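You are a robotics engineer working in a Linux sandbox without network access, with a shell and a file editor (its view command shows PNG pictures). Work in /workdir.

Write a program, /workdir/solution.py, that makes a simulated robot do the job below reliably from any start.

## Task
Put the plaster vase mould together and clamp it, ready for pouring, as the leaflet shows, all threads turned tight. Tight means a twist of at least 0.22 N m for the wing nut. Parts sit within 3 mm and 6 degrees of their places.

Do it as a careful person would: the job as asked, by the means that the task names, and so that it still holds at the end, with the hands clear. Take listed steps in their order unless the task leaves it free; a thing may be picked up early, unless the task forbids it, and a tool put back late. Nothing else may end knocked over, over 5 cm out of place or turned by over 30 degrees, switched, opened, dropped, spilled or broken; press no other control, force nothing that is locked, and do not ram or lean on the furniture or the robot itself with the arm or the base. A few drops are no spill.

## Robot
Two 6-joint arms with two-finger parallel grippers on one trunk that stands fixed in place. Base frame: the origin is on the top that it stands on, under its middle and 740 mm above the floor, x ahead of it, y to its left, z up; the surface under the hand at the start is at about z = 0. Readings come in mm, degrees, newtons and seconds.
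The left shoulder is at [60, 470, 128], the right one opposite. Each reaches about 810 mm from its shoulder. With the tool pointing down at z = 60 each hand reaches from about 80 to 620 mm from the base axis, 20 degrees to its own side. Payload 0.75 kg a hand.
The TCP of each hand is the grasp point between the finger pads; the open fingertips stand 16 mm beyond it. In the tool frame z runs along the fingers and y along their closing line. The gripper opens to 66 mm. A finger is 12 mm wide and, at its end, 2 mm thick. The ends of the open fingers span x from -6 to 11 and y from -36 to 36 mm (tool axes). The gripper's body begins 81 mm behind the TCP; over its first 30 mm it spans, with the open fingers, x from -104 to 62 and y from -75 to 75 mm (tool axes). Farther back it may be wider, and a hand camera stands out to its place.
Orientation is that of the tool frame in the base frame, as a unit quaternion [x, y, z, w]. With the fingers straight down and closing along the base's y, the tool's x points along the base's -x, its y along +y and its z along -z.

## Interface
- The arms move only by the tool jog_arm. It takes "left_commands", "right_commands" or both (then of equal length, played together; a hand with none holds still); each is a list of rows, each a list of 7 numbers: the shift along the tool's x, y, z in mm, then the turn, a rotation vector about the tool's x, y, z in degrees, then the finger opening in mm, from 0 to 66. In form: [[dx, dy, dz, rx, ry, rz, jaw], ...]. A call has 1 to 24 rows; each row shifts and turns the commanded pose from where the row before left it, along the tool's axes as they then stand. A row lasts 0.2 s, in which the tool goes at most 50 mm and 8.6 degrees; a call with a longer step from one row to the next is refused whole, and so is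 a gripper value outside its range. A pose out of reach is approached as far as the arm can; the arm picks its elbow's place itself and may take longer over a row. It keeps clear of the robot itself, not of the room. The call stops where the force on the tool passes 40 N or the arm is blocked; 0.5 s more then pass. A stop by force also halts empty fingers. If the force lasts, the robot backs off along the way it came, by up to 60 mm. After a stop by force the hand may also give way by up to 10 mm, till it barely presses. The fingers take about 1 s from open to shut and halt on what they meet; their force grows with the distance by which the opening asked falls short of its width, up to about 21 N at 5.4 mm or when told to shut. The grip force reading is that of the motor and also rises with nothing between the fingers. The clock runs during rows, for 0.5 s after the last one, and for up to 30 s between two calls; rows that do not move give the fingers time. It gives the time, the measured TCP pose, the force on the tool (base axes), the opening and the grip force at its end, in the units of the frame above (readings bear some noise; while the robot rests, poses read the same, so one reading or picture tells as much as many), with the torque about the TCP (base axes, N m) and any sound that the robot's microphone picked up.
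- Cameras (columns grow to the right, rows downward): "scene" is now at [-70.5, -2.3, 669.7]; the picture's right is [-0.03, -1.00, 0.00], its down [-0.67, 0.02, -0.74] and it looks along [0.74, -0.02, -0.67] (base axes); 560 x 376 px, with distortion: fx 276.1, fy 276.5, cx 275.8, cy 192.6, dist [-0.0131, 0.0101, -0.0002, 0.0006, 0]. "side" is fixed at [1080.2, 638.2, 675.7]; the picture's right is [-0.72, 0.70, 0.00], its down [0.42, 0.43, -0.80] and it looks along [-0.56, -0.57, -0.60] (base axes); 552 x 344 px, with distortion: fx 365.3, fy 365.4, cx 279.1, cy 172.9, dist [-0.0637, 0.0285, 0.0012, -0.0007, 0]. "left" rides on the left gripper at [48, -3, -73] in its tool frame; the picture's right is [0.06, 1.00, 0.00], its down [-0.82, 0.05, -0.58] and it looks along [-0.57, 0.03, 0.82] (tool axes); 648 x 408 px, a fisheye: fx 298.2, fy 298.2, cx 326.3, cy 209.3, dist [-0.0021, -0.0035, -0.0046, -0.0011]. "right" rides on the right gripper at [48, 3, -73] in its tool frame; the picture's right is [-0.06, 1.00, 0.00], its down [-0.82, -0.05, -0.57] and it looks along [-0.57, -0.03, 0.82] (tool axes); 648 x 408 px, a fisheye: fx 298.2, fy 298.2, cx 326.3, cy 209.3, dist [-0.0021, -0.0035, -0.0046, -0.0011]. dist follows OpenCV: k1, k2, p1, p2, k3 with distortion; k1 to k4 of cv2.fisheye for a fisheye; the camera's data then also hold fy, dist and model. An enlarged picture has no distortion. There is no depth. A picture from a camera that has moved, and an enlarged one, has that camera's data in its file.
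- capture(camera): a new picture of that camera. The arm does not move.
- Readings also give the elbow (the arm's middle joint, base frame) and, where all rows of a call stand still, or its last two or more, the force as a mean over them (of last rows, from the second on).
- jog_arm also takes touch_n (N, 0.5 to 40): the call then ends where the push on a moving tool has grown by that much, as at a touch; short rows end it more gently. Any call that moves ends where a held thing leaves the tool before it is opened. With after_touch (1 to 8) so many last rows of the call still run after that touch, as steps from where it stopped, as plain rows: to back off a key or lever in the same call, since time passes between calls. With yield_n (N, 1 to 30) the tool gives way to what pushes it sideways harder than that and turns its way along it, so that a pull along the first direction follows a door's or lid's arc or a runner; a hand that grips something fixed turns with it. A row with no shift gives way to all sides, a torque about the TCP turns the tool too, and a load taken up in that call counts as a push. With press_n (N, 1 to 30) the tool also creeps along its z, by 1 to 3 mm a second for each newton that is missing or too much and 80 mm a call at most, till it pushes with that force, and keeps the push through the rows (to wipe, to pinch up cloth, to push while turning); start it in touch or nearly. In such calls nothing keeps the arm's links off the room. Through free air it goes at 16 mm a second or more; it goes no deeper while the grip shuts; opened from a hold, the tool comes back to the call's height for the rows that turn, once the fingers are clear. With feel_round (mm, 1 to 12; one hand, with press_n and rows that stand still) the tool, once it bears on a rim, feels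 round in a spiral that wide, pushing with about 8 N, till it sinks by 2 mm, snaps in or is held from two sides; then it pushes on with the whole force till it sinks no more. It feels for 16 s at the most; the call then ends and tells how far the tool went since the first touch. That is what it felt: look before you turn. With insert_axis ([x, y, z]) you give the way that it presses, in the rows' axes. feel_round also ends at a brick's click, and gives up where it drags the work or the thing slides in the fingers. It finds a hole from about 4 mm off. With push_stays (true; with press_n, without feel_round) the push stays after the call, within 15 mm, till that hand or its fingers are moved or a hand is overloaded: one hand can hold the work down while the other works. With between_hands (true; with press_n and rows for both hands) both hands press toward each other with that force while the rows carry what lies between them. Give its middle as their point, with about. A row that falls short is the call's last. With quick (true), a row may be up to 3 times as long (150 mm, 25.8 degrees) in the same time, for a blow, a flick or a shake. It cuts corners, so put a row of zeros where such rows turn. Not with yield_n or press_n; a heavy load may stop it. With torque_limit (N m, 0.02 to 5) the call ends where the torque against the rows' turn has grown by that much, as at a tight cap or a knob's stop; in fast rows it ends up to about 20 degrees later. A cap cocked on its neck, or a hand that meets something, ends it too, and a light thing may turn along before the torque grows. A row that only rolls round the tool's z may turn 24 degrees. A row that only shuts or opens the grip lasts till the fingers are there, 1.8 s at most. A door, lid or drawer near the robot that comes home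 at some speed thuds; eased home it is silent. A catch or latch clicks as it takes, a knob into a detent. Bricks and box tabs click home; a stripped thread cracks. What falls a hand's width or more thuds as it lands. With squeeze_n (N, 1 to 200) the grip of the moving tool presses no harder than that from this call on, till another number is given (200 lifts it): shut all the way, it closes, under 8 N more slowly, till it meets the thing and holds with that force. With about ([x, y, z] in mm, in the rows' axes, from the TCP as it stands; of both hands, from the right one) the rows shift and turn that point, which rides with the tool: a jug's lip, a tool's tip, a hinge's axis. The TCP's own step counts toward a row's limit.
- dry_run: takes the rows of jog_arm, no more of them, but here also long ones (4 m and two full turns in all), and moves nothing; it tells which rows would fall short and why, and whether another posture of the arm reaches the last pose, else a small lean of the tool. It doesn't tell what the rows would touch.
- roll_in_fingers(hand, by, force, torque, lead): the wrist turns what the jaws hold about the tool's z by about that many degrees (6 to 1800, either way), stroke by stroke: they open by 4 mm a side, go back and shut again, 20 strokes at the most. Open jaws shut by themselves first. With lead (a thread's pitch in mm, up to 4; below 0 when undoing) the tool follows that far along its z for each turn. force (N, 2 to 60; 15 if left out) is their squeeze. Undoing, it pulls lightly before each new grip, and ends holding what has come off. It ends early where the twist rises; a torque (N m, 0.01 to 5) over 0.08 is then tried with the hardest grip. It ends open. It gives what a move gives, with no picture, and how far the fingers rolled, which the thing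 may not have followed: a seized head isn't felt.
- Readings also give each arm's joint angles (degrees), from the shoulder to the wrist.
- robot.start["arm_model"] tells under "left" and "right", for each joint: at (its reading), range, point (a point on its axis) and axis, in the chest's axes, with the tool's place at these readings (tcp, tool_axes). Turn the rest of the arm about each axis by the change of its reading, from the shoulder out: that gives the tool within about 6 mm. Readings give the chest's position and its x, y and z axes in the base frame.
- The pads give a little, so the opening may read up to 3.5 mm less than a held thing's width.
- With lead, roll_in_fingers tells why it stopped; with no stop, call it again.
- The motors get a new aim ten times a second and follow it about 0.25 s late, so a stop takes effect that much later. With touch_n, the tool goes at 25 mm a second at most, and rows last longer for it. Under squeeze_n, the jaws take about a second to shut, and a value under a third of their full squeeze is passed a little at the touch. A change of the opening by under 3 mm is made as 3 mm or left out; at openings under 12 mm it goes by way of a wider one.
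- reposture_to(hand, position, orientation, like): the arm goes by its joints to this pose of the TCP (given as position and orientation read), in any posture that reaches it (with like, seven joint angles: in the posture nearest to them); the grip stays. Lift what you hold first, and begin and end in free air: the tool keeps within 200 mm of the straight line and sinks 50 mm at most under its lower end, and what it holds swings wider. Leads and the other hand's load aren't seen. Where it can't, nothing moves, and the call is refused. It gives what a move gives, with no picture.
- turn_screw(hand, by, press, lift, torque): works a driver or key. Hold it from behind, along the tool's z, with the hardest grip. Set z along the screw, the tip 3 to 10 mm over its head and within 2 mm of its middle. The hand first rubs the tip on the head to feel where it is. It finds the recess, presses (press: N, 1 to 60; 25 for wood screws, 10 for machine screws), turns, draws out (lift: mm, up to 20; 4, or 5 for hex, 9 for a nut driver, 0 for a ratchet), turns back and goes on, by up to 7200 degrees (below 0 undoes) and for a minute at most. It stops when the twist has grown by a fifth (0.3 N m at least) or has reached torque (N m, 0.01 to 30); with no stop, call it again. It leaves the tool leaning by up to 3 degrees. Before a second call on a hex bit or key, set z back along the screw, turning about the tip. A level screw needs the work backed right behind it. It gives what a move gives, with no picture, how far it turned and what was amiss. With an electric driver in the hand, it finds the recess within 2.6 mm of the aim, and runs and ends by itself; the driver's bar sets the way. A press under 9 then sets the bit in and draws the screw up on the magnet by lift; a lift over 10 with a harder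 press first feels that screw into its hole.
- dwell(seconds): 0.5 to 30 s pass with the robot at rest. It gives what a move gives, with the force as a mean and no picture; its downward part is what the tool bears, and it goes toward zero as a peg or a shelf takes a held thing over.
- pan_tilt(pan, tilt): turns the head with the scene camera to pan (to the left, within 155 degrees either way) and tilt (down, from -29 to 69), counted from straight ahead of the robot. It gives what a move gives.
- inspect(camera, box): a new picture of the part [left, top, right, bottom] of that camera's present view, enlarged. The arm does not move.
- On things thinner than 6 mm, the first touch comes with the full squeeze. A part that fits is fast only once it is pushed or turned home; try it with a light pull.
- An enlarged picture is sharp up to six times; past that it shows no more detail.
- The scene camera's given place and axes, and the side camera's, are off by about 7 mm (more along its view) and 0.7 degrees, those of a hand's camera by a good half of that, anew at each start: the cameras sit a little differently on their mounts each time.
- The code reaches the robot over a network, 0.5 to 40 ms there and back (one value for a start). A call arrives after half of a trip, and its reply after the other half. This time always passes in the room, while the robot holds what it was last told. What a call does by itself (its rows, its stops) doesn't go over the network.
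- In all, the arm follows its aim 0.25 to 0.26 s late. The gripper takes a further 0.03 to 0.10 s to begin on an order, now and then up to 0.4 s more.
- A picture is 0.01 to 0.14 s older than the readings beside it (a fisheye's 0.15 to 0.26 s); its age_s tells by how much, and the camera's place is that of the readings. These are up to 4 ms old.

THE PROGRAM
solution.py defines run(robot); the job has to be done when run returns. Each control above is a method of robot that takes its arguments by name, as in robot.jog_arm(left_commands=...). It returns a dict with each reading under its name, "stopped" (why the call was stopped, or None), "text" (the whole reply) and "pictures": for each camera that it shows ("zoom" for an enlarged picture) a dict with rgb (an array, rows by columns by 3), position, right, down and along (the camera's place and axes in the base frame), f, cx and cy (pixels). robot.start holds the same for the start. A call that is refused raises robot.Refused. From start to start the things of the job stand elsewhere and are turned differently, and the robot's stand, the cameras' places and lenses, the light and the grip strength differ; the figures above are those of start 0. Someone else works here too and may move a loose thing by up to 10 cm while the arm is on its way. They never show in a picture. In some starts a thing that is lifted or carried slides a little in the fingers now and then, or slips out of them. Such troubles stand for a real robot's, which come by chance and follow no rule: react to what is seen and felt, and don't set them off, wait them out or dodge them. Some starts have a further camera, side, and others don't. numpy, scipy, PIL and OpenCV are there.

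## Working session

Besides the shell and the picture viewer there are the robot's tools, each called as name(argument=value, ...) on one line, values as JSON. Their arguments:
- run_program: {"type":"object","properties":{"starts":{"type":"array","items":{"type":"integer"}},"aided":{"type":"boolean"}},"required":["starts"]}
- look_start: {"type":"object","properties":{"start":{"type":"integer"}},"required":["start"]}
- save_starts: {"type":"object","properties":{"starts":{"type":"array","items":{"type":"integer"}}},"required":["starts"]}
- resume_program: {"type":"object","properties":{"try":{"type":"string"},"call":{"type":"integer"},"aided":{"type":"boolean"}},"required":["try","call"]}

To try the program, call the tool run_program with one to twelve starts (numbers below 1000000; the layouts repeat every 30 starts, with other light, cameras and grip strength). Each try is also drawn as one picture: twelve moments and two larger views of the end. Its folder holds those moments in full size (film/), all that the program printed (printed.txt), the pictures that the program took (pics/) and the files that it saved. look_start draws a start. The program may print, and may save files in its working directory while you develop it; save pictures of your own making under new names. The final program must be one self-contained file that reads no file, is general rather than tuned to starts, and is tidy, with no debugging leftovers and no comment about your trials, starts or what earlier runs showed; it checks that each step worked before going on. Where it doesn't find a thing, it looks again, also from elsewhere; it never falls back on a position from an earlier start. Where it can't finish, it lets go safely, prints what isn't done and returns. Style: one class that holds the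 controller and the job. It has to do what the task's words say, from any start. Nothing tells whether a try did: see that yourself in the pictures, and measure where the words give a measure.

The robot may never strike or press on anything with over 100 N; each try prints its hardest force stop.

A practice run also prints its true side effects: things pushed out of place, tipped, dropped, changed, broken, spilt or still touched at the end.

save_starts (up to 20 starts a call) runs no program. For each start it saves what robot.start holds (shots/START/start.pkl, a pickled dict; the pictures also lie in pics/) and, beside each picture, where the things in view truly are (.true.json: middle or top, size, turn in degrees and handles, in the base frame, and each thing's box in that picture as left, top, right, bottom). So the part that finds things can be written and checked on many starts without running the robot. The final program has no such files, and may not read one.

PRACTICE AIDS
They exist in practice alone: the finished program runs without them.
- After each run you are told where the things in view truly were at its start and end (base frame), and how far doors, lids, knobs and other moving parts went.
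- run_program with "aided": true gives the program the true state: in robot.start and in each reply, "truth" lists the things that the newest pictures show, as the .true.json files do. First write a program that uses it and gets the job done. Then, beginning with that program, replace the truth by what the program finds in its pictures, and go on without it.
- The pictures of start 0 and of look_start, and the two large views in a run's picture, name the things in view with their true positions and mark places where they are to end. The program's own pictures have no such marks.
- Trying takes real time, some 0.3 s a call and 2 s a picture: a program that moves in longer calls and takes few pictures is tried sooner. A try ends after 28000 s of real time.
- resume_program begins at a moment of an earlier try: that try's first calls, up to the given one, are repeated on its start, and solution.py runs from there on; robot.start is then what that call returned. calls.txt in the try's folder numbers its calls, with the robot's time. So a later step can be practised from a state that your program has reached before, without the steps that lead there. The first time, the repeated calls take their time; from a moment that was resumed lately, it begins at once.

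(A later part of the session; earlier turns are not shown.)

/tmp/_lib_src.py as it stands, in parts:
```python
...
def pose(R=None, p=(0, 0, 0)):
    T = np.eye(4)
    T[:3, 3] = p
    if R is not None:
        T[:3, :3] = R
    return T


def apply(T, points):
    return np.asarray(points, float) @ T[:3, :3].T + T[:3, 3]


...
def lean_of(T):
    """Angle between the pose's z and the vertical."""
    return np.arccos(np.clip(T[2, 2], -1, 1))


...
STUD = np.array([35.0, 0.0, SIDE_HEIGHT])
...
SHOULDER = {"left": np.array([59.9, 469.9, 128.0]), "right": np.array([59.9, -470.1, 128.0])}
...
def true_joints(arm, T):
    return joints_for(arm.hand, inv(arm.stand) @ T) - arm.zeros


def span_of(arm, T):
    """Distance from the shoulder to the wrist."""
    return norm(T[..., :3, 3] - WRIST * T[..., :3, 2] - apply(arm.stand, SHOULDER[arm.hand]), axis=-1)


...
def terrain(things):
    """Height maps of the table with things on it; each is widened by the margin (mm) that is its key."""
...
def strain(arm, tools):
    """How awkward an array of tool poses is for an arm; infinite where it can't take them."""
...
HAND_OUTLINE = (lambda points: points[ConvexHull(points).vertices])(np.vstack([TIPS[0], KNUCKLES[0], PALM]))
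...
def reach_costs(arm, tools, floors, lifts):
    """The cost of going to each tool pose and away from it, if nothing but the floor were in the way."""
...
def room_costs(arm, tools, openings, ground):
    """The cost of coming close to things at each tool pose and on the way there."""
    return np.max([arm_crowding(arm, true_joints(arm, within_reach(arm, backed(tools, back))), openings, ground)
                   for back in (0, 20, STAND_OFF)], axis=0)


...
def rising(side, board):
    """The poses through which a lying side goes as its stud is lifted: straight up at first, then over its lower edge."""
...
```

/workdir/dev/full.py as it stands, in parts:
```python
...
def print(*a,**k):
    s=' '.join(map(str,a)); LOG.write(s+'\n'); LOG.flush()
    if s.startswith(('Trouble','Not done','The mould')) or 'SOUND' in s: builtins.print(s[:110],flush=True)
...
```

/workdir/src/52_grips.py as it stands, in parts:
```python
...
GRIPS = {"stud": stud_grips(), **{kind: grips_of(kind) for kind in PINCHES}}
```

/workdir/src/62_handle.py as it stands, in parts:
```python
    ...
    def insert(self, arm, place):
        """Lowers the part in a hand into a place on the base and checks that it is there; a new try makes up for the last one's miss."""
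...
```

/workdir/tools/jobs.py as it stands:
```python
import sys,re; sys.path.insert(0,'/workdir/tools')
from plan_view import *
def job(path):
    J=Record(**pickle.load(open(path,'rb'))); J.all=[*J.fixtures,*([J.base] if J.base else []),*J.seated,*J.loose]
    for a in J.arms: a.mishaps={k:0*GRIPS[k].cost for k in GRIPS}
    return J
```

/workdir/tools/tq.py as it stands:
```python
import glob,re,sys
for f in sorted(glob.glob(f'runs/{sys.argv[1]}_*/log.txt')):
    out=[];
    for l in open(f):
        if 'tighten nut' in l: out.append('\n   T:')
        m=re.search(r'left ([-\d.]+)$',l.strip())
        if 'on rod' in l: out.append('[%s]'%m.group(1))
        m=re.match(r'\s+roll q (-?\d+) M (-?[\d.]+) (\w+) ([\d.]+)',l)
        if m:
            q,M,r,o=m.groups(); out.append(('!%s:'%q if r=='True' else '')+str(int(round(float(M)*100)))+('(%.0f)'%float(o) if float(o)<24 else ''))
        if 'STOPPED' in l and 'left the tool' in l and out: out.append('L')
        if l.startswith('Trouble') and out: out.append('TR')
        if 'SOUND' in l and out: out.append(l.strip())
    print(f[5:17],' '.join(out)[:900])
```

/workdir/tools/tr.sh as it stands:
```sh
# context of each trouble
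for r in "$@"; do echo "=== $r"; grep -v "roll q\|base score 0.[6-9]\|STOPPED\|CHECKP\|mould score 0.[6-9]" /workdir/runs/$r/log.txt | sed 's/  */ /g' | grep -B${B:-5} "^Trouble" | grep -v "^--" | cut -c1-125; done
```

```bash
cd /workdir; head -70 runs/063_start159/log.txt | cut -c1-200; ls -d runs/*start*9 | tail -20; cat tools/plan_view.py; cat src/30_arm.py
```

```text
   v1 side score 0.32 share 0.65 moved [-36.2  13.   -0.6  -2.7   2.6 117.2]
   v1 nut score 0.45 share 0.93 moved [-10.9  -5.3   1.1  -3.1  -2.6 -64.4]
   v1 nut score 0.45 share 0.83 moved [  5.    6.2  -0.2  -0.6   1.7 -81.9]
   v1 nut score 0.56 share 0.96 moved [  7.1 -10.   -0.9   2.9   6.4  19.3]
   v1 nut score 0.55 share 0.85 moved [  1.5   4.5  -1.1  14.8 -10.5 -78.7]
   v1 nut score 0.60 share 0.85 moved [ 16.1  12.6   0.8 -17.7  -8.9 116.6]
   new ba(431,-50,90/0) fu(425,297,-2/1) ho(537,150,90/0) yo(337,221,90/0) co(555,339,41/0) si(264,-342,129/90) si(335,-192,179/0) si(467,-377,61/0) si(564,-73,-35/0) nu(321,49,-164/93) nu(626,53,-48/
[20] calibrate left
   v2 base score 0.76 share 0.90 moved [-5.5  1.1 -6.  -0.2 -1.5 -1.1]
   v3 base score 0.78 share 0.94 moved [ 5.7  3.7  3.6  0.8 -0.8  0.6]
   v4 base score 0.74 share 0.98 moved [ 1.6  2.4  1.2  0.5 -0.3  0.3]
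   v5 base score 0.74 share 0.87 moved [ 2.   1.9 -0.   0.2 -0.1  0. ]
   v6 base score 0.76 share 0.84 moved [ 0.5  0.3  0.6  0.1 -0.1  0. ]
[58] calibrate right
   v7 base score 0.84 share 0.97 moved [ 2.2 -0.9  1.1 -0.2 -1.  -2.2]
   v8 base score 0.77 share 0.90 moved [-0.2  2.9 -1.3  0.5  0.6 -0.2]
   v9 base score 0.76 share 0.94 moved [ 0.4 -1.3  0.8 -0.6 -0.3 -0.2]
   v10 base score 0.77 share 0.91 moved [ 1.6 -0.8  0.4 -0.  -0.4 -0.1]
   v11 base score 0.74 share 0.98 moved [ 0.5 -0.5  0.5 -0.1 -0.1  0.1]
CHECKPOINT 1 call 58
   v12 mould score 0.78 share 0.97 moved [-0.2  0.   0.1  0.  -0.1 -0. ]
[119] draw_base
   pull 1 [-15.5  58.    0. ] ('left', np.float64(1.4), 15)
   v13 base score 0.75 share 0.79 moved [ 0.2 -0.   0.3  0.1  0.1 -0. ]
   closed 13.3 30.5
   new ba(421,5,100/0)
[159] draw_base
   pull -1 [-17.3 -10.    0. ] ('right', np.float64(1.2), 15)
   v15 base score 0.74 share 0.65 moved [ 0.1 -0.2  0.1  0.  -0.1  0. ]
   closed 13.3 30.9
   new ba(413,-6,93/0)
[197] fit_part side
   plan side None 1.0s
   plan side right cost 2.0 n1 lean 15/15 s0 w25 at [ 28. -22.  70.] from [ 331. -185.] t0 r0 to [413.  -6.  40.] t0 0.1s
   plan side right cost 2.0 n1 lean 15/15 s0 w25 at [ 28. -22.  70.] from [ 463. -370.] t0 r0 to [413.  -6.  40.] t0 0.1s
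   plan side right cost 2.1 n1 lean 22/23 s0 w25 at [ 30. -18.  71.] from [560. -66.] t0 r0 to [413.  -6.  40.] t0 0.1s
   plan side right cost 2.0 n1 lean 15/15 s0 w25 at [ 28. -22.  70.] from [ 331. -185.] t0 r0 to [413.  -6.  40.] t0 0.1s
   v17 side score 0.76 share 0.70 moved [ 1.3 -1.8  0.7 -0.2  0.2  0.2]
   closed 25.4 31.0
   v18 side score 0.77 share 0.66 moved [ 0.6 -0.   2.1  0.3 -1.4 -0.5]
   plan side right cost 2.7 n1 lean 16/16 s0 w25 at [ 27. -22.  68.] from [ 332. -187.] t1 r-1 to [413.  -6.  40.] t0 0.0s
   v19 side score 0.71 share 0.64 moved [-0.7 -0.2  0.9  0.3  1.5  2. ]
   v19 base score 0.81 share 0.46 moved [ 0.4 -0.5 -0.1  0.  -0.1  0. ]
   settle 3 calls, left [-0.5 -0.4 -1.2]
   press 6.9 -1>0.1
   v20 side score 0.73 share 0.64 moved [-0.8  0.   0.2  0.   0.8  0. ]
   v20 base score 0.84 share 0.47 moved [ 0.5 -0.8 -0.4  0.  -0.1  0. ]
   misfit 0.34 [ 0.8  0.2  0.6 -0.3  0.1 -0.3]
   v21 base score 0.84 share 0.66 moved [ 0.5 -0.4 -0.3 -0.  -0.2 -0. ]
   v21 side score 0.81 share 0.67 moved [ 0.   0.1  0.3 -0.1  0.2 -0.2]
   misfit 0.21 [-0.2  0.1  0.4 -0.2 -0.1 -0.2]
CHECKPOINT 2 call 154
   v22 mould score 0.77 share 0.86 moved [-0.2  0.2  0.1  0.  -0.  -0. ]
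[253] fit_part side
   plan side None 0.9s
   plan side right cost 8.6 n1 lean 22/23 s0 w26 at [35. -1. 71.] from [ 463. -370.] t0 r0 to [413.  -6.  40.] t0 0.4s
   plan side right cost 10.5 n1 lean 25/23 s12 w26 at [35. -1. 71.] from [560. -66.] t0 r0 to [413.  -6.  40.] t0 0.4s
   plan side right cost 8.6 n1 lean 22/23 s0 w26 at [35. -1. 71.] from [ 463. -370.] t0 r0 to [413.  -6.  40.] t0 0.7s
   v23 side score 0.79 share 0.77 moved [ 1.9 -0.9  1.1 -0.2 -0.1 -0.1]
   closed 26.5 30.6
   v24 side score 0.81 share 0.71 moved [ 2.3 -1.   0.2 -0.5  0.4  2.8]
   plan side right cost 5.8 n1 lean 22/22 s0 w26 at [34.  0. 72.] from [ 468. -372.] t1 r-0 to [413.  -6.  40.] t0 0.0s
   v25 side score 0.87 share 0.67 moved [-0.1 -0.   0.   0.1  0.1  0.1]
   v25 base score 0.76 share 0.13 moved [-0.1 -1.3 -0.4 -0.1  0.1  0.2]
   settle 3 calls, left [-0.3 -0.1 -0.6]
   press 7.4 -1>0.5
   v26 side score 0.86 share 0.59 moved [-0.1 -0.4  0.  -0.3  0.1  0.2]
   v26 base score 0.72 share 0.12 moved [-0.2 -1.5  0.1 -0.1  0.3  0. ]
   misfit 0.17 [ 0.3  0.3  0.2  0.2 -0.1 -0. ]
   v27 base score 0.84 share 0.19 moved [-0.2 -1.1 -0.4  0.1  0.1  0.2]
runs/010_start9
runs/018_start9
runs/019_start19
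runs/020_start29
runs/042_start9
runs/043_start9
runs/044_start9
runs/047_start39
runs/049_start59
runs/053_start89
runs/057_start109
runs/063_start159
runs/063_start179
import sys; sys.path.insert(0,'/workdir/tools')
from lib import *
def layout(s):
    cam,board,th=pickle.load(open(f'/workdir/found/found{s}.pkl','rb'))
    things=[Record(kind=k,pose=grounded(cam[:3,3],k,T,board) if k in COUNT else T) for k,T in [('board',board)]+th]
    return board,things
def top(things,label=''):
    h=terrain(things)[0][40:360,110:690]
    im=cv2.applyColorMap(np.clip(h*1.7,0,255).astype(np.uint8)[::-1,::-1].copy(),cv2.COLORMAP_TURBO)
    cv2.putText(im,label,(4,16),0,0.55,(255,255,255),1)
    for hnd in HANDS:
        for r in (600,700): cv2.circle(im,(int(690-(SHOULDER[hnd][1]+800)/2),int(360-SHOULDER[hnd][0]/2)),r//2,(200,200,200),1)
    return im
if __name__=='__main__':
    ims=[top(layout(s)[1],str(s)) for s in map(int,sys.argv[1:])]
    while len(ims)%3: ims.append(0*ims[0])
    cv2.imwrite('/workdir/view/a.png',np.vstack([np.hstack(ims[i:i+3]) for i in range(0,len(ims),3)]))


# ---------------------------------------------------------------- the arms' kinematics

HANDS = ("left", "right")
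SHOULDER = {"left": np.array([59.9, 469.9, 128.0]), "right": np.array([59.9, -470.1, 128.0])}
UPPER_ARM, FOREARM, WRIST = np.array([59.55, 0.0, 300.0]), 300.0, 199.7
JOINT_SIGNS = {"left": np.array([-1, 1, 1, -1, 1, -1]), "right": np.ones(6)}
DOWNWARD = np.diag([-1.0, 1.0, -1.0])
JOINT_LOW, JOINT_HIGH, FULL_SPAN = rad([-165, -95, 8, -165, 16, -165]), rad([165, 68, 170, 165, 123, 165]), 596.0


def turns(axis, angles):
    """Poses that turn about the axis 0, 1 or 2 by an array of angles."""
    angles = np.asarray(angles, float)
    T = np.tile(np.eye(4), (*angles.shape, 1, 1))
    i, j = (axis + 1) % 3, (axis + 2) % 3
    T[..., i, i] = T[..., j, j] = np.cos(angles)
    T[..., j, i], T[..., i, j] = np.sin(angles), -np.sin(angles)
    return T


def links(hand, q):
    """Poses of the elbow, the wrist and the tool at the joint angles q."""
    elbow = pose(None, SHOULDER[hand]) @ turns(2, q[0]) @ turns(1, q[1]) @ pose(None, UPPER_ARM)
    wrist = elbow @ turns(1, q[2] - np.pi / 2) @ pose(None, (FOREARM, 0, 0))
    tool = wrist @ turns(0, q[3]) @ turns(1, q[4]) @ turns(0, q[5]) @ pose(None, (WRIST, 0, 0)) @ turns(1, np.pi / 2)
    return elbow, wrist, tool


def tool_at(hand, q):
    return links(hand, q)[2]


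def joints_for(hand, T):
    """Joint angles for one tool pose or an array of them, with the arm stretched where it is too short."""
    wrist = T[..., :3, 3] - T[..., :3, 2] * WRIST - SHOULDER[hand]
    upper, bend = norm(UPPER_ARM), np.arctan2(UPPER_ARM[0], UPPER_ARM[2])
    span = np.clip(norm(wrist, axis=-1), 30, upper + FOREARM - 1e-6)
    waist = np.arctan2(wrist[..., 1], wrist[..., 0])
    shoulder = (np.arctan2(norm(wrist[..., :2], axis=-1), wrist[..., 2]) - bend
                - np.arccos((upper ** 2 + span ** 2 - FOREARM ** 2) / (2 * upper * span)))
    elbow = np.pi + bend - np.arccos((upper ** 2 + FOREARM ** 2 - span ** 2) / (2 * upper * FOREARM))
    M = turns(1, np.pi / 2 - shoulder - elbow) @ turns(2, -waist) @ T @ turns(1, -np.pi / 2)
    return np.stack([waist, shoulder, elbow, np.arctan2(M[..., 1, 0], -M[..., 2, 0]),
                     np.arccos(np.clip(M[..., 0, 0], -1, 1)), np.arctan2(M[..., 0, 1], M[..., 0, 2])], axis=-1)


def pointing(hand, p, roll=0.0, tilt=0.0):
    """A tool pose at p, tilted away from the shoulder; at no roll the camera is on the shoulder's side."""
    away = np.arctan2(*(p - SHOULDER[hand])[1::-1])
    return pose(rot("z", away) @ rot("y", -tilt) @ DOWNWARD @ rot("z", roll), p)


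def read_joints(reading, hand):
    """Joint angles from a reading, refined by its finer TCP position."""
    q = rad(np.delete(reading[hand + "_joint angles"], 2)) * JOINT_SIGNS[hand]
    at = tool_at(hand, q)[:3, 3]
    J = (tool_at(hand, q[:, None] + 1e-3 * np.eye(6))[:, :3, 3] - at) / 1e-3
    return q + J @ np.linalg.solve(J.T @ J + 100 ** 2 * np.eye(3), reading[hand + "_position"] - at)


def true_links(arm, q):
    """Where the elbow, the wrist and the tool of a calibrated arm truly are when its joints read q."""
    return [arm.stand @ T for T in links(arm.hand, (q + arm.zeros).T)]


def true_joints(arm, T):
    return joints_for(arm.hand, inv(arm.stand) @ T) - arm.zeros


def span_of(arm, T):
    """Distance from the shoulder to the wrist."""
    return norm(T[..., :3, 3] - WRIST * T[..., :3, 2] - apply(arm.stand, SHOULDER[arm.hand]), axis=-1)


def within_reach(arm, T):
    """Tool poses, leant about their own points as far as the arm's length asks."""
    out = T[..., :3, 3] - apply(arm.stand, SHOULDER[arm.hand])
    far, ahead = norm(out, axis=-1, keepdims=True), T[..., :3, 2]
    most = np.arccos(np.clip((far ** 2 + WRIST ** 2 - (FULL_SPAN - 0.5) ** 2) / (2 * far * WRIST), -1, 1))
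    excess = np.arccos(np.clip(np.sum(ahead * out / far, axis=-1, keepdims=True), -1, 1)) - most
    leant = T.copy()
    leant[..., :3, :3] = Rotation.from_rotvec(unit(np.cross(ahead, out)) * np.maximum(excess, 0)).as_matrix() @ T[..., :3, :3]
    return leant


def backed(T, distance):
    """A tool pose drawn back along its fingers."""
    return T @ pose(None, (0, 0, -distance))


def sag(hand, q):
    """How far the soft joints come to rest from their command under the arm's weight."""
    _, wrist, tool = (norm(T[:2, 3] - SHOULDER[hand][:2]) for T in links(hand, q))
    return rad([0, 0.1 + 0.002 * tool, 0.5, 0, 0.002 * (tool - wrist), 0])
```

View /workdir/runs/063_start159/v045.jpg

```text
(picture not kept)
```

```bash
cd /workdir; grep -n "stand_up\|plan side" runs/047_start39/log.txt runs/044_start9/log.txt runs/043_start9/log.txt | cut -c1-200 | head -30
cat > /tmp/t.py <<'E'
import sys; sys.path.insert(0,'/workdir/tools')
from jobs import *
J=job('/workdir/runs/063_start159/cp_6.pkl')
side=[t for t in J.loose if t.kind=='side'][0]
print(side.pose, J.fixtures[2].pose[:3,3], apply(side.pose,STUD))
g=terrain([t for t in J.all if t is not side])
poses=rising(side.pose,J.board)
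for T in poses: print(T[:3,3], np.degrees(lean_of(T)))
grips=GRIPS['stud']; arm=J.arms[1]
tools=np.array(poses)[:,None]@grips.tool; z=np.zeros(len(poses))
c=reach_costs(arm,tools,z,z); print(c.T)
print(np.array([strain(arm,t) for t in tools]).T)
print(np.array([room_costs(arm,t,grips.opening,g) for t in tools]).T)
print((side.pose@grips.tool)[:,2,1])
E
python3 /tmp/t.py
```

```text
runs/047_start39/log.txt:41:   plan side None 0.9s
runs/047_start39/log.txt:42:   plan side right cost 1.5 n1 lean 15/15 s0 w25 at [ 28. -22.  70.] from [ 344. -181.] t0 r0 to [433.  -9.  40.] t0 0.1s
runs/047_start39/log.txt:43:   plan side right cost 1.5 n1 lean 15/15 s0 w25 at [ 28. -22.  70.] from [ 478. -364.] t0 r0 to [433.  -9.  40.] t0 0.1s
runs/047_start39/log.txt:44:   plan side right cost 2.1 n1 lean 22/22 s0 w25 at [ 30. -18.  71.] from [572. -59.] t0 r0 to [433.  -9.  40.] t0 0.0s
runs/047_start39/log.txt:45:   plan side right cost 1.5 n1 lean 15/15 s0 w25 at [ 28. -22.  70.] from [ 344. -181.] t0 r0 to [433.  -9.  40.] t0 0.1s
runs/047_start39/log.txt:49:   plan side right cost 1.3 n1 lean 15/15 s0 w25 at [ 27. -22.  71.] from [ 345. -182.] t1 r-1 to [433.  -9.  40.] t0 0.0s
runs/047_start39/log.txt:63:   plan side None 0.9s
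runs/047_start39/log.txt:64:   plan side right cost 8.2 n2 lean 0/0 s0 w26 at [35. -3. 71.] from [ 478. -364.] t0 r0 to [300. -83.  12.] t0 0.4s
runs/047_start39/log.txt:65:   plan side right cost 10.1 n2 lean 22/22 s0 w26 at [ 34. -10.  71.] from [572. -59.] t0 r0 to [300. -83.  12.] t0 0.2s
runs/047_start39/log.txt:66:   plan side right cost 8.2 n2 lean 0/0 s0 w26 at [35. -3. 71.] from [ 478. -364.] t0 r0 to [300. -83.  12.] t0 0.4s
runs/047_start39/log.txt:70:   plan side right cost 8.2 n2 lean 0/0 s0 w26 at [35. -3. 71.] from [ 477. -364.] t0 r-0 to [300. -83.  12.] t0 0.2s
runs/047_start39/log.txt:73:   plan side left cost 3.0 n1 lean 22/22 s0 w25 at [30. 18. 71.] from [300. -83.] t0 r0 to [433.  -9.  40.] t0 0.1s
runs/047_start39/log.txt:77:   plan side left cost 2.5 n1 lean 22/23 s0 w25 at [30. 17. 72.] from [296. -80.] t1 r-1 to [433.  -9.  40.] t0 0.0s
runs/047_start39/log.txt:91:   plan side None 1.0s
runs/047_start39/log.txt:92:   plan side right cost 8.8 n2 lean 22/22 s0 w26 at [ 34. -10.  71.] from [572. -59.] t0 r0 to [ 301. -398.   12.] t0 0.2s
runs/047_start39/log.txt:93:   plan side right cost 8.8 n2 lean 22/22 s0 w26 at [ 34. -10.  71.] from [572. -59.] t0 r0 to [ 301. -398.   12.] t0 0.2s
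runs/047_start39/log.txt:97:   plan side right cost 7.9 n2 lean 22/23 s0 w26 at [33. -9. 72.] from [570. -61.] t2 r-2 to [ 301. -398.   12.] t0 0.2s
runs/047_start39/log.txt:100:   plan side right cost 1.7 n1 lean 15/15 s0 w25 at [31. 17. 71.] from [ 301. -398.] t0 r0 to [433.  -9.  40.] t0 0.1s
runs/047_start39/log.txt:104:   plan side right cost 1.3 n1 lean 15/16 s0 w25 at [30. 17. 70.] from [ 300. -398.] t2 r-2 to [433.  -9.  40.] t0 0.0s
runs/047_start39/log.txt:118:   plan side None 1.2s
runs/047_start39/log.txt:119:[508] stand_up side
runs/047_start39/log.txt:127:   plan side right cost 1.9 n1 lean 8/8 s0 w26 at [35. -2. 71.] from [ 232. -336.] t0 r0 to [433.  -9.  40.] t0 0.1s
runs/047_start39/log.txt:128:   plan side right cost 1.9 n1 lean 8/8 s0 w26 at [35. -2. 71.] from [ 232. -336.] t0 r0 to [433.  -9.  40.] t0 0.1s
runs/047_start39/log.txt:132:   plan side right cost 1.6 n1 lean 7/8 s0 w26 at [35. -2. 70.] from [ 232. -335.] t1 r-0 to [433.  -9.  40.] t0 0.1s
[[  -0.      0.05   -1.    260.32]
 [   0.01    1.      0.05 -335.23]
 [   1.     -0.01   -0.    -15.15]
 [   0.      0.      0.      1.  ]] [173.94 -28.78   0.42] [ 190.25 -331.7    19.53]
[ 260.32 -335.23  -15.15] 90.25505456897623
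[ 252.81 -334.87  -14.91] 79.7231727478542
[ 243.19 -334.41  -14.57] 69.19129092673217
[ 231.78 -333.87  -13.74] 58.65940910561013
[ 218.98 -333.26  -12.48] 48.1275272844881
[ 205.2  -332.6   -10.85] 37.59564546336606
[ 203.73 -332.53   -8.9 ] 27.063763642244016
[ 202.71 -332.48   -6.71] 16.531881821121956
[ 202.17 -332.45   -4.38] 5.999999999999843
[[ inf 0.01 0.06 0.32 0.78 1.49 3.04 5.01 7.05]
 [0.38 0.22 0.26 0.5  0.95 1.6  2.79 5.61  inf]
 [1.01 0.83 0.84 1.04 1.43 2.01 3.1  7.15  inf]
 [2.05 1.85 1.81 1.93 2.22 2.67 3.89  inf  inf]
 [ inf 3.26 3.14 3.16 3.3  3.61 5.27  inf  inf]
 [ inf  inf 4.84 4.71 4.73 4.93 7.33  inf  inf]
 [ inf  inf  inf  inf  inf  inf  inf  inf  inf]
 [ inf  inf  inf  inf  inf  inf  inf  inf  inf]
 [ inf  inf  inf  inf  inf  inf  inf  inf  inf]
 [ inf  inf  inf  inf  inf  inf  inf  inf  inf]
 [ inf  inf  inf  inf  inf  inf  inf  inf  inf]
 [ inf  inf  inf  inf  inf  inf  inf  inf  inf]
 [ inf  inf  inf  inf  inf  inf  inf  inf  inf]
 [ inf  inf  inf  inf  inf  inf  inf  inf  inf]
 [ inf  inf  inf  inf  inf  inf  inf  inf  inf]
 [ inf  inf  inf  inf  inf  inf  inf  inf  inf]
 [ inf  inf  inf  inf  inf  inf  inf  inf  inf]
 [ inf  inf  inf  inf  inf  inf  inf  inf  inf]
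 [ inf  inf  inf  inf  inf  inf  inf  inf  inf]
 [ inf  inf  inf  inf  inf  inf  inf  inf  inf]
 [ inf  inf  inf  inf  inf  inf  inf  inf 7.39]
 [ inf  inf  inf  inf  inf  inf  inf  inf 6.23]
 [ inf  inf  inf  inf  inf  inf  inf 6.22 5.84]
 [ inf  inf  inf  inf 1.92 3.07 4.25 5.18 6.04]]
[[0.11 0.   0.04 0.21 0.52 1.   2.08 3.46 4.89]
 [0.25 0.14 0.17 0.33 0.63 1.06 1.89 3.84  inf]
 [0.67 0.55 0.56 0.69 0.95 1.34 2.08 4.83  inf]
 [1.37 1.23 1.2  1.29 1.48 1.78 2.58  inf  inf]
 [2.34 2.17 2.1  2.1  2.2  2.39 3.45  inf  inf]
 [ inf 3.38 3.23 3.14 3.1  3.13 4.73  inf  inf]
 [ inf  inf  inf  inf  inf  inf  inf  inf  inf]
 [ inf  inf  inf  inf  inf  inf  inf  inf  inf]
 [ inf  inf  inf  inf  inf  inf  inf  inf  inf]
 [ inf  inf  inf  inf  inf  inf  inf  inf  inf]
 [ inf  inf  inf  inf  inf  inf  inf  inf  inf]
 [ inf  inf  inf  inf  inf  inf  inf  inf  inf]
 [ inf  inf  inf  inf  inf  inf  inf  inf  inf]
 [ inf  inf  inf  inf  inf  inf  inf  inf  inf]
 [ inf  inf  inf  inf  inf  inf  inf  inf  inf]
 [ inf  inf  inf  inf  inf  inf  inf  inf  inf]
 [ inf  inf  inf  inf  inf  inf  inf  inf  inf]
 [ inf  inf  inf  inf  inf  inf  inf  inf  inf]
 [ inf  inf  inf  inf  inf  inf  inf  inf  inf]
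 [ inf  inf  inf  inf  inf  inf  inf  inf  inf]
 [ inf  inf  inf  inf  inf  inf  inf  inf 5.17]
 [ inf  inf  inf  inf  inf  inf  inf  inf 4.32]
 [ inf  inf  inf  inf  inf  inf  inf 4.33 4.03]
 [ inf 0.13 0.16 0.52 1.32 2.11 2.94 3.6  4.18]]
[[0.5 0.5 0.5 0.5 0.  0.  0.  0.  0. ]
 [inf inf inf inf inf 0.5 0.  0.  0. ]
 [inf inf inf inf inf inf 1.5 0.  0. ]
 [inf inf inf inf inf inf inf 4.  0.5]
 [inf inf inf inf inf inf inf inf inf]
 [inf inf inf inf inf inf inf inf inf]
 [inf inf inf inf inf inf inf inf inf]
 [inf inf inf inf inf inf inf inf inf]
 [inf inf inf inf inf inf inf inf inf]
 [inf inf inf inf inf inf inf inf inf]
 [inf inf inf inf inf inf inf inf inf]
 [inf inf inf inf inf inf inf inf inf]
 [inf inf inf inf inf inf inf 0.5 0.5]
 [inf inf inf inf inf inf inf 0.5 0. ]
 [inf inf inf inf inf inf inf 0.  0. ]
 [inf inf inf inf inf inf inf 0.  0. ]
 [inf inf inf inf inf inf 0.  0.  0. ]
 [inf inf inf inf inf 0.5 0.  0.  0. ]
 [inf inf inf inf 0.5 0.  0.  0.  0. ]
 [inf inf inf 0.  0.  0.  0.  0.  0. ]
 [inf 0.5 0.  0.  0.  0.  0.  0.  0. ]
 [0.  0.  0.  0.  0.  0.  0.  0.  0. ]
 [0.  0.  0.  0.  0.  0.  0.  0.  0. ]
 [0.  0.  0.  0.  0.  0.  0.  0.  0. ]]
[ 0.01  0.26  0.5   0.71  0.87  0.97  1.    0.96  0.86  0.7   0.5   0.25 -0.01 -0.26 -0.5  -0.71 -0.87 -0.97 -1.   -0.96 -0.86 -0.7  -0.5  -0.25]grep: runs/043_start9/log.txt: No such file or directory
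```

```bash
cd /workdir; cat >> /tmp/t.py <<'E'
T=tools[0,0]; P=apply(T,HAND_OUTLINE); d=norm(P[:,:2]-SHOULDER['right'][:2],axis=1); k=d.argmin(); print(d[k],P[k],HAND_OUTLINE[k]); print(T)
print(np.degrees(true_joints(arm,T)), span_of(arm,T))
E
python3 /tmp/t.py | tail -6; sed -n 118,135p runs/047_start39/log.txt | cut -c1-200; grep -l "stand_up" runs/*/log.txt; grep -h "^   new" runs/0[456]*/log.txt | grep -c "/9[0-9]) si\|si([0-9,-]*/[89][0-9])"; grep -H "^   new" runs/0[456]*/log.txt | grep -o "^[^:]*\|si([0-9,-]*/[89][0-9])" | grep -B1 "^si"
```

```text
93.21625587076338 [ 127.84 -406.28  124.74] [ -24.   78. -104.]
[[   0.97   -0.05    0.23  178.7 ]
 [  -0.05   -1.     -0.02 -331.11]
 [   0.23    0.01   -0.97   28.63]
 [   0.      0.      0.      1.  ]]
[ 64.08 -22.67 155.94 -18.87  42.66 -98.47] 186.14505772286606
   plan side None 1.2s
[508] stand_up side
   v49 side score 0.94 share 0.69 moved [ 3.5 -3.4  0.   0.2  0.3  0.1]
   closed 9.1 19.9
CHECKPOINT 5 call 336
   v50 mould score 0.80 share 0.71 moved [-0.   0.   0.1 -0.  -0.  -0. ]
   v50 nut score 0.57 share 0.89 moved [ 4.9 -4.3 -0.6  4.4  5.5 -4.2]
   new si(232,-336,-2/0)
[554] fit_part side
   plan side right cost 1.9 n1 lean 8/8 s0 w26 at [35. -2. 71.] from [ 232. -336.] t0 r0 to [433.  -9.  40.] t0 0.1s
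   plan side right cost 1.9 n1 lean 8/8 s0 w26 at [35. -2. 71.] from [ 232. -336.] t0 r0 to [433.  -9.  40.] t0 0.1s
   v51 side score 0.72 share 0.77 moved [ 0.5  1.   1.1 -0.1 -0.   0.3]
   closed 26.2 20.1
   v52 side score 0.78 share 0.74 moved [-0.2  0.3  1.3  0.3  0.7  0.8]
   plan side right cost 1.6 n1 lean 7/8 s0 w26 at [35. -2. 70.] from [ 232. -335.] t1 r-0 to [433.  -9.  40.] t0 0.1s
   v53 side score 0.78 share 0.74 moved [ 0.2 -0.1  0.1  0.  -0.1 -0.1]
   v53 base score 0.75 share 0.11 moved [-0.4 -0.   0.3  0.1 -0.1 -0. ]
   settle 4 calls, left [ 0.1 -0.7 -0. ]
runs/047_start39/log.txt
runs/057_start110/log.txt
runs/062_start113/log.txt
runs/062_start140/log.txt
runs/063_start159/log.txt
5
runs/047_start39/log.txt
si(278,-336,120/90)
--
runs/057_start110/log.txt
si(279,-330,147/90)
--
runs/062_start113/log.txt
si(279,-244,113/90)
--
runs/062_start140/log.txt
si(283,-334,158/90)
--
runs/063_start159/log.txt
si(264,-342,129/90)
```

```bash
cd /workdir; python3 tools/tq.py 063 | cut -c1-260; B=5 sh tools/tr.sh 063_start155 063_start161 | cut -c1-220
```

```text
063_start150 
   T: [6.9] 12 6 10 12 [4.5] 8 16 14 11 [2.1] 9 9 12 !106:-1 29(16) 34(16) 46(16) 61(16) [1.4] 
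   T: [7.3] 6 9 6 7 [5.6] 8 8 12 12 [3.3] 8 8 8 !98:1 49(16) 57(16) [1.5]
063_start152 
   T: [7.5] 8 5 11 11 [4.0] 8 10 12 11 [1.2] 9 8 8 !112:3 65(16) [-0.0] 
   T: [7.6] 12 14 13 10 [4.8] 11 11 14 14 [3.4] 8 8 10 !94:-8 34(16) 50(16) 67(16) [1.4]
063_start155 
   T: [6.8] 13 8 14 13 [4.6] 14 5 5 10 [1.5] 15 13 10 !96:-2 45(16) 59(17) [0.1] 
   T: [7.3] 11 10 9 13 [5.7] 13 11 9 9 [3.0] 11 9 12 !97:0 54(17) 52(18) 64(18) [1.7]
063_start159 
063_start161 
   T: [7.0] 10 10 11 6 [4.2] 9 8 9 10 [1.7] 10 6 10 !94:-13 35(16) 48(16) 60(16) [1.0] 
   T: [8.0] 7 9 8 3 [5.4] 11 9 8 9 [3.0] 11 13 10 !95:-9 54(16) 60(16) [2.2]
063_start162 
   T: [7.4] 6 8 9 9 [3.4] 9 10 11 10 [1.5] 12 13 9 !94:-3 37(16) 59(16) [1.0] 
   T: [7.6] 9 9 9 11 [5.6] 9 12 10 12 [3.0] 10 6 9 !91:1 52(16) 59(16) [2.3]
063_start163 
   T: [6.6] 11 9 11 10 [4.8] 12 13 9 11 [2.6] 13 4 11 !94:1 37(15) 46(16) 71(16) [0.2] 
   T: [7.1] 10 10 11 8 [5.8] 11 9 5 10 [3.2] 11 8 10 !89:-1 37(15) 48(16) 57(16) [1.8]
063_start167 
   T: [7.4] 8 6 12 -1 [5.0] 4 7 8 9 [2.8] 8 5 8 !106:-5 36(16) 45(16) 61(16) [0.7] 
   T: [7.9] 9 13 11 6 [5.7] 7 11 11 12 [3.5] 9 6 8 !96:-9 34(16) 62(16) [2.1]
063_start168 
   T: [8.2] 10 12 9 7 [5.3] 11 2 10 7 [2.5] 11 9 7 !97:3 56(16) [0.8] 
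   T: [7.2] 10 7 12 0 [5.8] 9 9 7 10 [3.4] 10 9 8 !95:-9 52(16) 63(16) [2.0]
063_start171 
   T: [7.2] 13 8 11 16 [4.6] 14 10 14 10 [2.1] 13 9 12 !96:0 31(16) 63(16) [0.1] TR 
   T: [7.5] 9 9 8 8 [4.9] 12 10 5 12 [3.0] 9 9 9 !93:2 33(16) 57(16) [2.0]
063_start174 
   T: [7.9] 16 6 11 11 [4.8] 11 11 11 11 [3.1] 16 12 10 !97:-2 42(16) 51(16) 68(16) [0.5] 
   T: [7.2] 8 14 8 10 [5.8] 12 7 12 10 [3.3] 13 13 11 !94:1 28(16) 52(16) 66(16) [1.5]
063_start179 
   T: [7.1] 5 8 9 13 [3.6] 8 9 8 9 [1.4] 12 9 10 !94:-2 35(16) 61(16) [-0.6] 
   T: [7.8] 8 8 7 11 [4.4] 6 8 7 6 [2.7] 7 11 11 !95:5 55(16) 62(16) [1.9]
=== 063_start155
 closed 13.4 23.5
 new ba(413,-81,148/0)
[160] draw_base
 pull 1 [ 31.1 115.9 0. ] ('left', np.float64(1.5), 15)
 closed 13.4 23.4
Trouble: the left arm was stopped: stopped in row 19 (left hand): the held thing left the tool; the commanded pose is now the
 v59 yoke score 0.85 share 0.70 moved [ 0. 0.1 0.3 -0.4 -0.4 -0.1]
 plan yoke left cost 0.9 n1 lean 30/30 s0 w44 at [-9. -0. 16.] from [334. 287.] t0 r0 to [392. -33. 128.] t0 0.0s
 v60 yoke score 0.80 share 0.66 moved [-0.3 -0.1 0.1 -0.9 3.3 0. ]
 settle 6 calls, left [-0.6 0.2 0.9]
 press 28.9 21>23.1 15>18.2 ~15>16.4 8>12.3 ~8>10.1 2>4.5 -2>1.5
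Trouble: the left arm was stopped: stopped in row 8 (left hand): the force on the tool passed its limit at 40 N (the readings
=== 063_start161
[19] calibrate left
[65] calibrate right
[122] draw_base
 pull 1 [-160. 0. 0.] ('left', np.float64(2.9), 29)
 closed 13.2 29.8
Trouble: the left arm was stopped: stopped in row 20 (left hand): the held thing left the tool; the commanded pose is now the
[160] calibrate left
[205] calibrate right
[262] draw_base
 pull 1 [-77.3 20.7 0. ] ('left', np.float64(1.6), 15)
 closed 13.2 30.1
Trouble: the left arm was stopped: stopped in row 5 (left hand): the force on the tool passed its limit at 40 N (the readings
 v87 nut score 0.79 share 0.65 moved [ 2.7 0.3 0.4 -1.8 0.2 -1.3]
 closed 11.2 30.1
 v88 nut score 0.78 share 0.30 moved [-0.4 0.7 1.3 0.5 -0.3 -0.8]
 plan nut left cost 10.2 n2 lean 45/21 s0 w12 at [-18. 8. 19.] from [268. 142.] t89 r-17 to [333. 168. 16.] t27 1.8s
[948] set_down left 
Trouble: the left arm was stopped: stopped in row 5 (left hand): the held thing left the tool; the commanded pose is now the 
```

```bash
cd /workdir; grep -n -A14 "press 28.9" runs/063_start155/log.txt | cut -c1-330; echo; grep -n -B3 -A6 "Trouble" runs/063_start171/log.txt | cut -c1-250; cat dev/full.py | head -150
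```

```text
184:   press 28.9 21>23.1 15>18.2 ~15>16.4 8>12.3 ~8>10.1 2>4.5 -2>1.5
185-   STOPPED stopped in row 8 (left hand): the force on the tool passed its limit at 40 N (the readings are from after the stop); the commanded pose is now the measured one
186-Trouble: the left arm was stopped: stopped in row 8 (left hand): the force on the tool passed its limit at 40 N (the readings are from after the stop); the commanded pose is now the measured one.
187-CHECKPOINT 8 call 467
188-   v61 mould score 0.73 share 0.52 moved [-0.2  0.2  0.   0.  -0.  -0.1]
189-   new yo(332,284,90/0)
190-[694] fit_part yoke
191-   plan yoke left cost 2.2 n1 lean 15/15 s0 w44 at [-41.   0.  18.] from [332. 284.] t0 r0 to [392. -33. 128.] t0 0.1s
192-   plan yoke left cost 2.2 n1 lean 15/15 s0 w44 at [-41.   0.  18.] from [332. 284.] t0 r0 to [392. -33. 128.] t0 0.1s
193-   v62 yoke score 0.90 share 0.66 moved [ 0.9 -0.6 -0.9 -0.1 -0.  -0. ]
194-   closed 43.0 24.5
195-   v63 yoke score 0.86 share 0.62 moved [-0.1 -0.1  0.6  0.1 -0.1  0.2]
196-   plan yoke left cost 2.0 n1 lean 15/15 s0 w44 at [-41.   0.  17.] from [335. 283.] t0 r0 to [392. -33. 128.] t0 0.0s
197-   v64 yoke score 0.81 share 0.61 moved [ 0.   0.  -0.1  0.1  0.1  0. ]
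198-   settle 3 calls, left [0.4 0.5 1.1]

259-   plan nut right cost 14.5 n2 lean 38/28 s15 w12 at [20.  7. 22.] from [527.  64.] t90 r17 to [ 314. -403.   16.] t27 2.1s
260-   v83 nut score 0.84 share 0.88 moved [-0.4  2.8 -0.8  0.2 -0.1  1. ]
261-   closed 0.0 17.7
262:Trouble: the fingers have not closed on the thing.
263-CHECKPOINT 11 call 681
264-   v84 mould score 0.72 share 0.48 moved [ 0.1 -0.6 -0.1  0.  -0.  -0.1]
265-   v84 nut score 0.44 share 0.89 moved [ 9.4  3.8  0.3  4.   7.3 -5.4]
266-   v84 nut score 0.48 share 0.84 moved [-16.9  -2.    1.7  -0.   -8.3 -80.4]
267-   v84 nut score 0.54 share 0.73 moved [ -6.2   3.1   0.   -3.2   6.5 -56.7]
268-   new nu(524,83,-17/89)
for _n in ('stand_up','draw_base','fit_part','tighten','look_around','look_in_mould','calibrate','set_down'): traced(_n)
_adv=MouldJob.advance
def advance(self):
    if self.base: 
        self.steps=getattr(self,'steps',0)+1; checkpoint(self,self.steps)
    return _adv(self)
MouldJob.advance=advance
_fm=MouldJob.find_missing
def find_missing(self,view):
    n={id(t) for t in self.things()}; _fm(self,view)
    new=[f'{t.kind[:2]}({t.pose[0,3]:.0f},{t.pose[1,3]:.0f},{np.degrees(yaw_of(t.pose)):.0f}/{np.degrees(lean_of(t.pose)):.0f})' for t in self.things() if id(t) not in n]
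    if new: print('   new',*new)
    if any(map(self.missing,COUNT)): print('   MISSING',[k for k in COUNT if self.missing(k)])
MouldJob.find_missing=find_missing
_ov=MouldJob.overview
def overview(self):
    v=_ov(self); SHOTS[0]+=1; v.n=SHOTS[0]; v.items=[]; v.quiet=True
    self.last_view=None
    pickle.dump(dict(rgb=np.clip(v.rgb,0,255).astype(np.uint8),pose=v.pose,f=v.f,centre=v.centre,grey=v.grey,things=[(t.kind,t.pose) for t in self.things()]),open(f'v{v.n:03d}.pkl','wb'))
    return v
MouldJob.overview=overview
_logged=logged
def logged(view,body,T0,r,others):
    if getattr(view,'quiet',False) and r.score>.62 and any(m is body for m in MESH.values()): return
    _logged(view,body,T0,r,others)
_gp=grip_for_pull
def grip_for_pull(arms,base,rod,shift,ground):
    m=_gp(arms,base,rod,shift,ground); print('   pull',rod,shift,m and (m.arm.hand,round(m.cost,1),round(np.degrees(np.pi-lean_of(base@m.grip.tool))))); return m
import builtins,sys,traceback
LOG=open('log.txt','w'); SHORT=[]
def print(*a,**k):
    s=' '.join(map(str,a)); LOG.write(s+'\n'); LOG.flush()
    if s.startswith(('Trouble','Not done','The mould')) or 'SOUND' in s: builtins.print(s[:110],flush=True)
def run(robot):
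    job=MouldJob(robot)
    if 'BLOB' in globals():
        restore(job,BLOB)
    job.work()
```

```bash
cd /workdir; sed -n 438,456p runs/063_start155/calls.txt | cut -c1-260; cat dev/base.py | head -120
```

```text
438 633.2 s jog_arm
439 634.5 s jog_arm
440 636.3 s jog_arm
441 637.3 s dwell
442 637.3 s inspect
443 642.9 s jog_arm
444 647.7 s jog_arm
445 648.7 s dwell
446 648.7 s inspect
447 650.0 s jog_arm
448 651.0 s jog_arm
449 651.9 s jog_arm
450 653.0 s jog_arm
451 653.9 s jog_arm
452 654.9 s jog_arm
453 656.2 s jog_arm
454 657.3 s jog_arm
455 661.5 s jog_arm
456 662.8 s jog_arm


import pickle, time, base64, io
np.set_printoptions(precision=1, suppress=True, linewidth=200)
SHOTS=[0]; VERBOSE=True
def deg(d): return np.r_[d[:3],np.degrees(d[3:])]
_fit=fit; _locate=locate
def shot(view,items,name):
    im=np.clip(view.rgb,0,255).astype(np.uint8)[...,::-1].copy()
    for b,T,others in items:
        e=edge_points(view,b,T,others,400)
        for p,o in zip(project(view,apply(T,e.points)),e.outline):
            cv2.circle(im,tuple(int(round(x*16)) for x in p),14,(0,255,0) if o else (255,0,255),-1,cv2.LINE_AA,4)
    cv2.imwrite(f'{name}.jpg',im,[cv2.IMWRITE_JPEG_QUALITY,88])
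def traced(name,show=lambda *a,**k:''):
    old=getattr(MouldJob,name)
    def new(self,*a,**k):
        print(f'[{self.clock:.0f}] {name}',*[x.hand if hasattr(x,'hand') else x.kind if hasattr(x,'kind') else x if isinstance(x,(str,int)) else '' for x in a],flush=True)
        return old(self,*a,**k)
    setattr(MouldJob,name,new)
_note=MouldJob.note
def note(self,reply):
    self.clock=reply.get('clock',getattr(self,'clock',0)); self.calls=getattr(self,'calls',-1)+1; self.reply=reply
    if reply.get('stopped'): print('   STOPPED',reply['stopped'])
    for k in reply:
        if 'sound' in k or 'heard' in k:
            if reply[k]: print('   SOUND',reply[k])
    if 'truth' in reply: self.truth=reply['truth']
    return _note(self,reply)
MouldJob.note=note
_look=MouldJob.look
def look(self,arm,points):
    v=_look(self,arm,points); SHOTS[0]+=1; v.n=SHOTS[0]; v.items=[]
    pickle.dump(dict(pic=self.reply['pictures']['zoom'],pose=v.pose,tool=self.tool(arm),opening=arm.opening,things=[(t.kind,t.pose) for t in self.things()],truth=getattr(self,'truth',None)),open(f'v{v.n:03d}.pkl','wb'))
    return v
MouldJob.look=look
def logged(view,body,T0,r,others):
    if hasattr(view,'n'):
        kind=next((k for k,m in MESH.items() if m is body),'mould')
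        print(f'   v{view.n} {kind} score {r.score:.2f} share {r.share:.2f} moved {deg(offset(r.pose,T0))}',flush=True)
        view.items=[i for i in view.items if i[0] is not body]+[(body,r.pose,others)]; shot(view,view.items,f'v{view.n:03d}')
DEPTH=[0]
def locate(view,kind,guesses,reach,others=(),*a,**k):
    DEPTH[0]+=1; r=_locate(view,kind,guesses,reach,others,*a,**k); DEPTH[0]-=1
    logged(view,MESH[kind],guesses[len(guesses)//2],r,others); return r
def checkpoint(job,name):
    pickle.dump({k:v for k,v in vars(job).items() if k not in('robot','reply','truth')},open(f'cp_{name}.pkl','wb')); print(f'CHECKPOINT {name} call {job.calls}')
def restore(job,blob):
    vars(job).update(pickle.loads(base64.b64decode(blob)))
    for t in job.seated: t.tight=getattr(t,'tight',True); t.missed=False
    for a in job.arms: a.mishaps={k:0*GRIPS[k].cost for k in GRIPS}; a.band=getattr(a,'band',MouldJob.DEAD_BAND); a.anchor=getattr(a,'anchor',None)
    job.pulls=getattr(job,'pulls',0); job.random=getattr(job,'random',np.random.default_rng(0)); job.note(job.robot.start); job.calls-=1
_track=track
def track(view,body,T,spread,others,*a,**k):
    r=_track(view,body,T,spread,others,*a,**k)
    if r.score>getattr(view,'best',{}).get(id(body),0): view.best={**getattr(view,'best',{}),id(body):r.score+.03}; logged(view,body,T,r,others)
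    return r
_misfit=misfit
def misfit(kind,T,seat):
    m=_misfit(kind,T,seat); M=pose(None,MESH[kind].middle); print(f'   misfit {m:.2f}',deg(offset(inv(seat@M)@T@M,np.eye(4)))); return m
_settle=MouldJob.settle
def settle(self,arm,goal,within=1,point=(3,0,10)):
    c=self.calls; r=_settle(self,arm,goal,within,point)
    if within<1.2 or self.calls-c>5: print(f'   settle {self.calls-c} calls, left',apply(self.tool(arm),point)-apply(goal,point))
    return r
MouldJob.settle=settle
_setjaw=MouldJob.set_jaw
def set_jaw(self,arm,o,**k):
    _setjaw(self,arm,o,**k)
    if o==0: print('   closed',arm.opening,self.reply[arm.hand+'_grasp_force'])
MouldJob.set_jaw=set_jaw
_next=next_move
def next_move(arms,kind,start,*a):
    t=time.time(); m=_next(arms,kind,start,*a)
    if len(a)<4 and m and time.time()-t<3 and not VERBOSE: return m
    print('   plan',kind,m and f'{m.arm.hand} cost {m.cost:.1f} n{m.count} lean {np.degrees(np.pi-lean_of(start@m.approach)):.0f}/{np.degrees(np.pi-lean_of(m.target@m.grip.tool)):.0f} s{np.degrees(norm(rotvec(m.approach[:3,:3].T@m.grip.tool[:3,:3]))):.0f} w{m.grip.width:.0f} at {m.grip.tool[:3,3].round()} from {start[:2,3].round()} t{np.degrees(lean_of(start)):.0f} r{np.degrees(np.arcsin(start[2,0])):.0f} to {m.target[:3,3].round()} t{np.degrees(lean_of(m.target)):.0f}',f'{time.time()-t:.1f}s'); return m
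def begin(robot):
    job=MouldJob(robot)
    if 'BLOB' in globals():
        restore(job,BLOB); return job
    for arm in job.arms: job.take_charge(arm)
    job.survey()
    for arm in job.arms:
        job.measure_mount(arm); job.calibrate(arm); job.park(arm)
    checkpoint(job,'cal'); return job
def true_of(job,word,near):
    c=[t for t in job.truth if t['name'].endswith(word)]
    t=min(c,key=lambda t:norm(np.array(t['centre'])-near)) if c else None
    return t and (t['centre'],t['yaw'],t.get('tilt'))
_roll=MouldJob.roll
def roll(self,arm,angle,step,**k):
    r=_roll(self,arm,angle,step,**k)
    if 0<angle<.1 or r: print('   roll q %.0f M %.2f'%(np.degrees(arm.q[5]),arm.moment[2]),r,arm.opening,self.tool(arm)[:3,3])
    return r
MouldJob.roll=roll
_onrod=MouldJob.find_on_rod
def find_on_rod(self,arm,nut):
    r=_onrod(self,arm,nut); print('   on rod, left %.1f'%r[1]); return r
MouldJob.find_on_rod=find_on_rod
_press=MouldJob.press
def press(self,arm,goal,radius):
    H=[]; g=MouldJob.glide
    def glide(self,arm,*goals,**k):
        g(self,arm,*goals,**k); H.append(('~' if len(goals)>1 else '')+'%.0f>%.1f'%(goals[-1][2,3]-goal[2,3],self.tool(arm)[2,3]-goal[2,3]))
    h=self.tool(arm)[2,3]-goal[2,3]; MouldJob.glide=glide
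    try: return _press(self,arm,goal,radius)
    finally: MouldJob.glide=g; print('   press %.1f'%h,*H)
MouldJob.press=press
```

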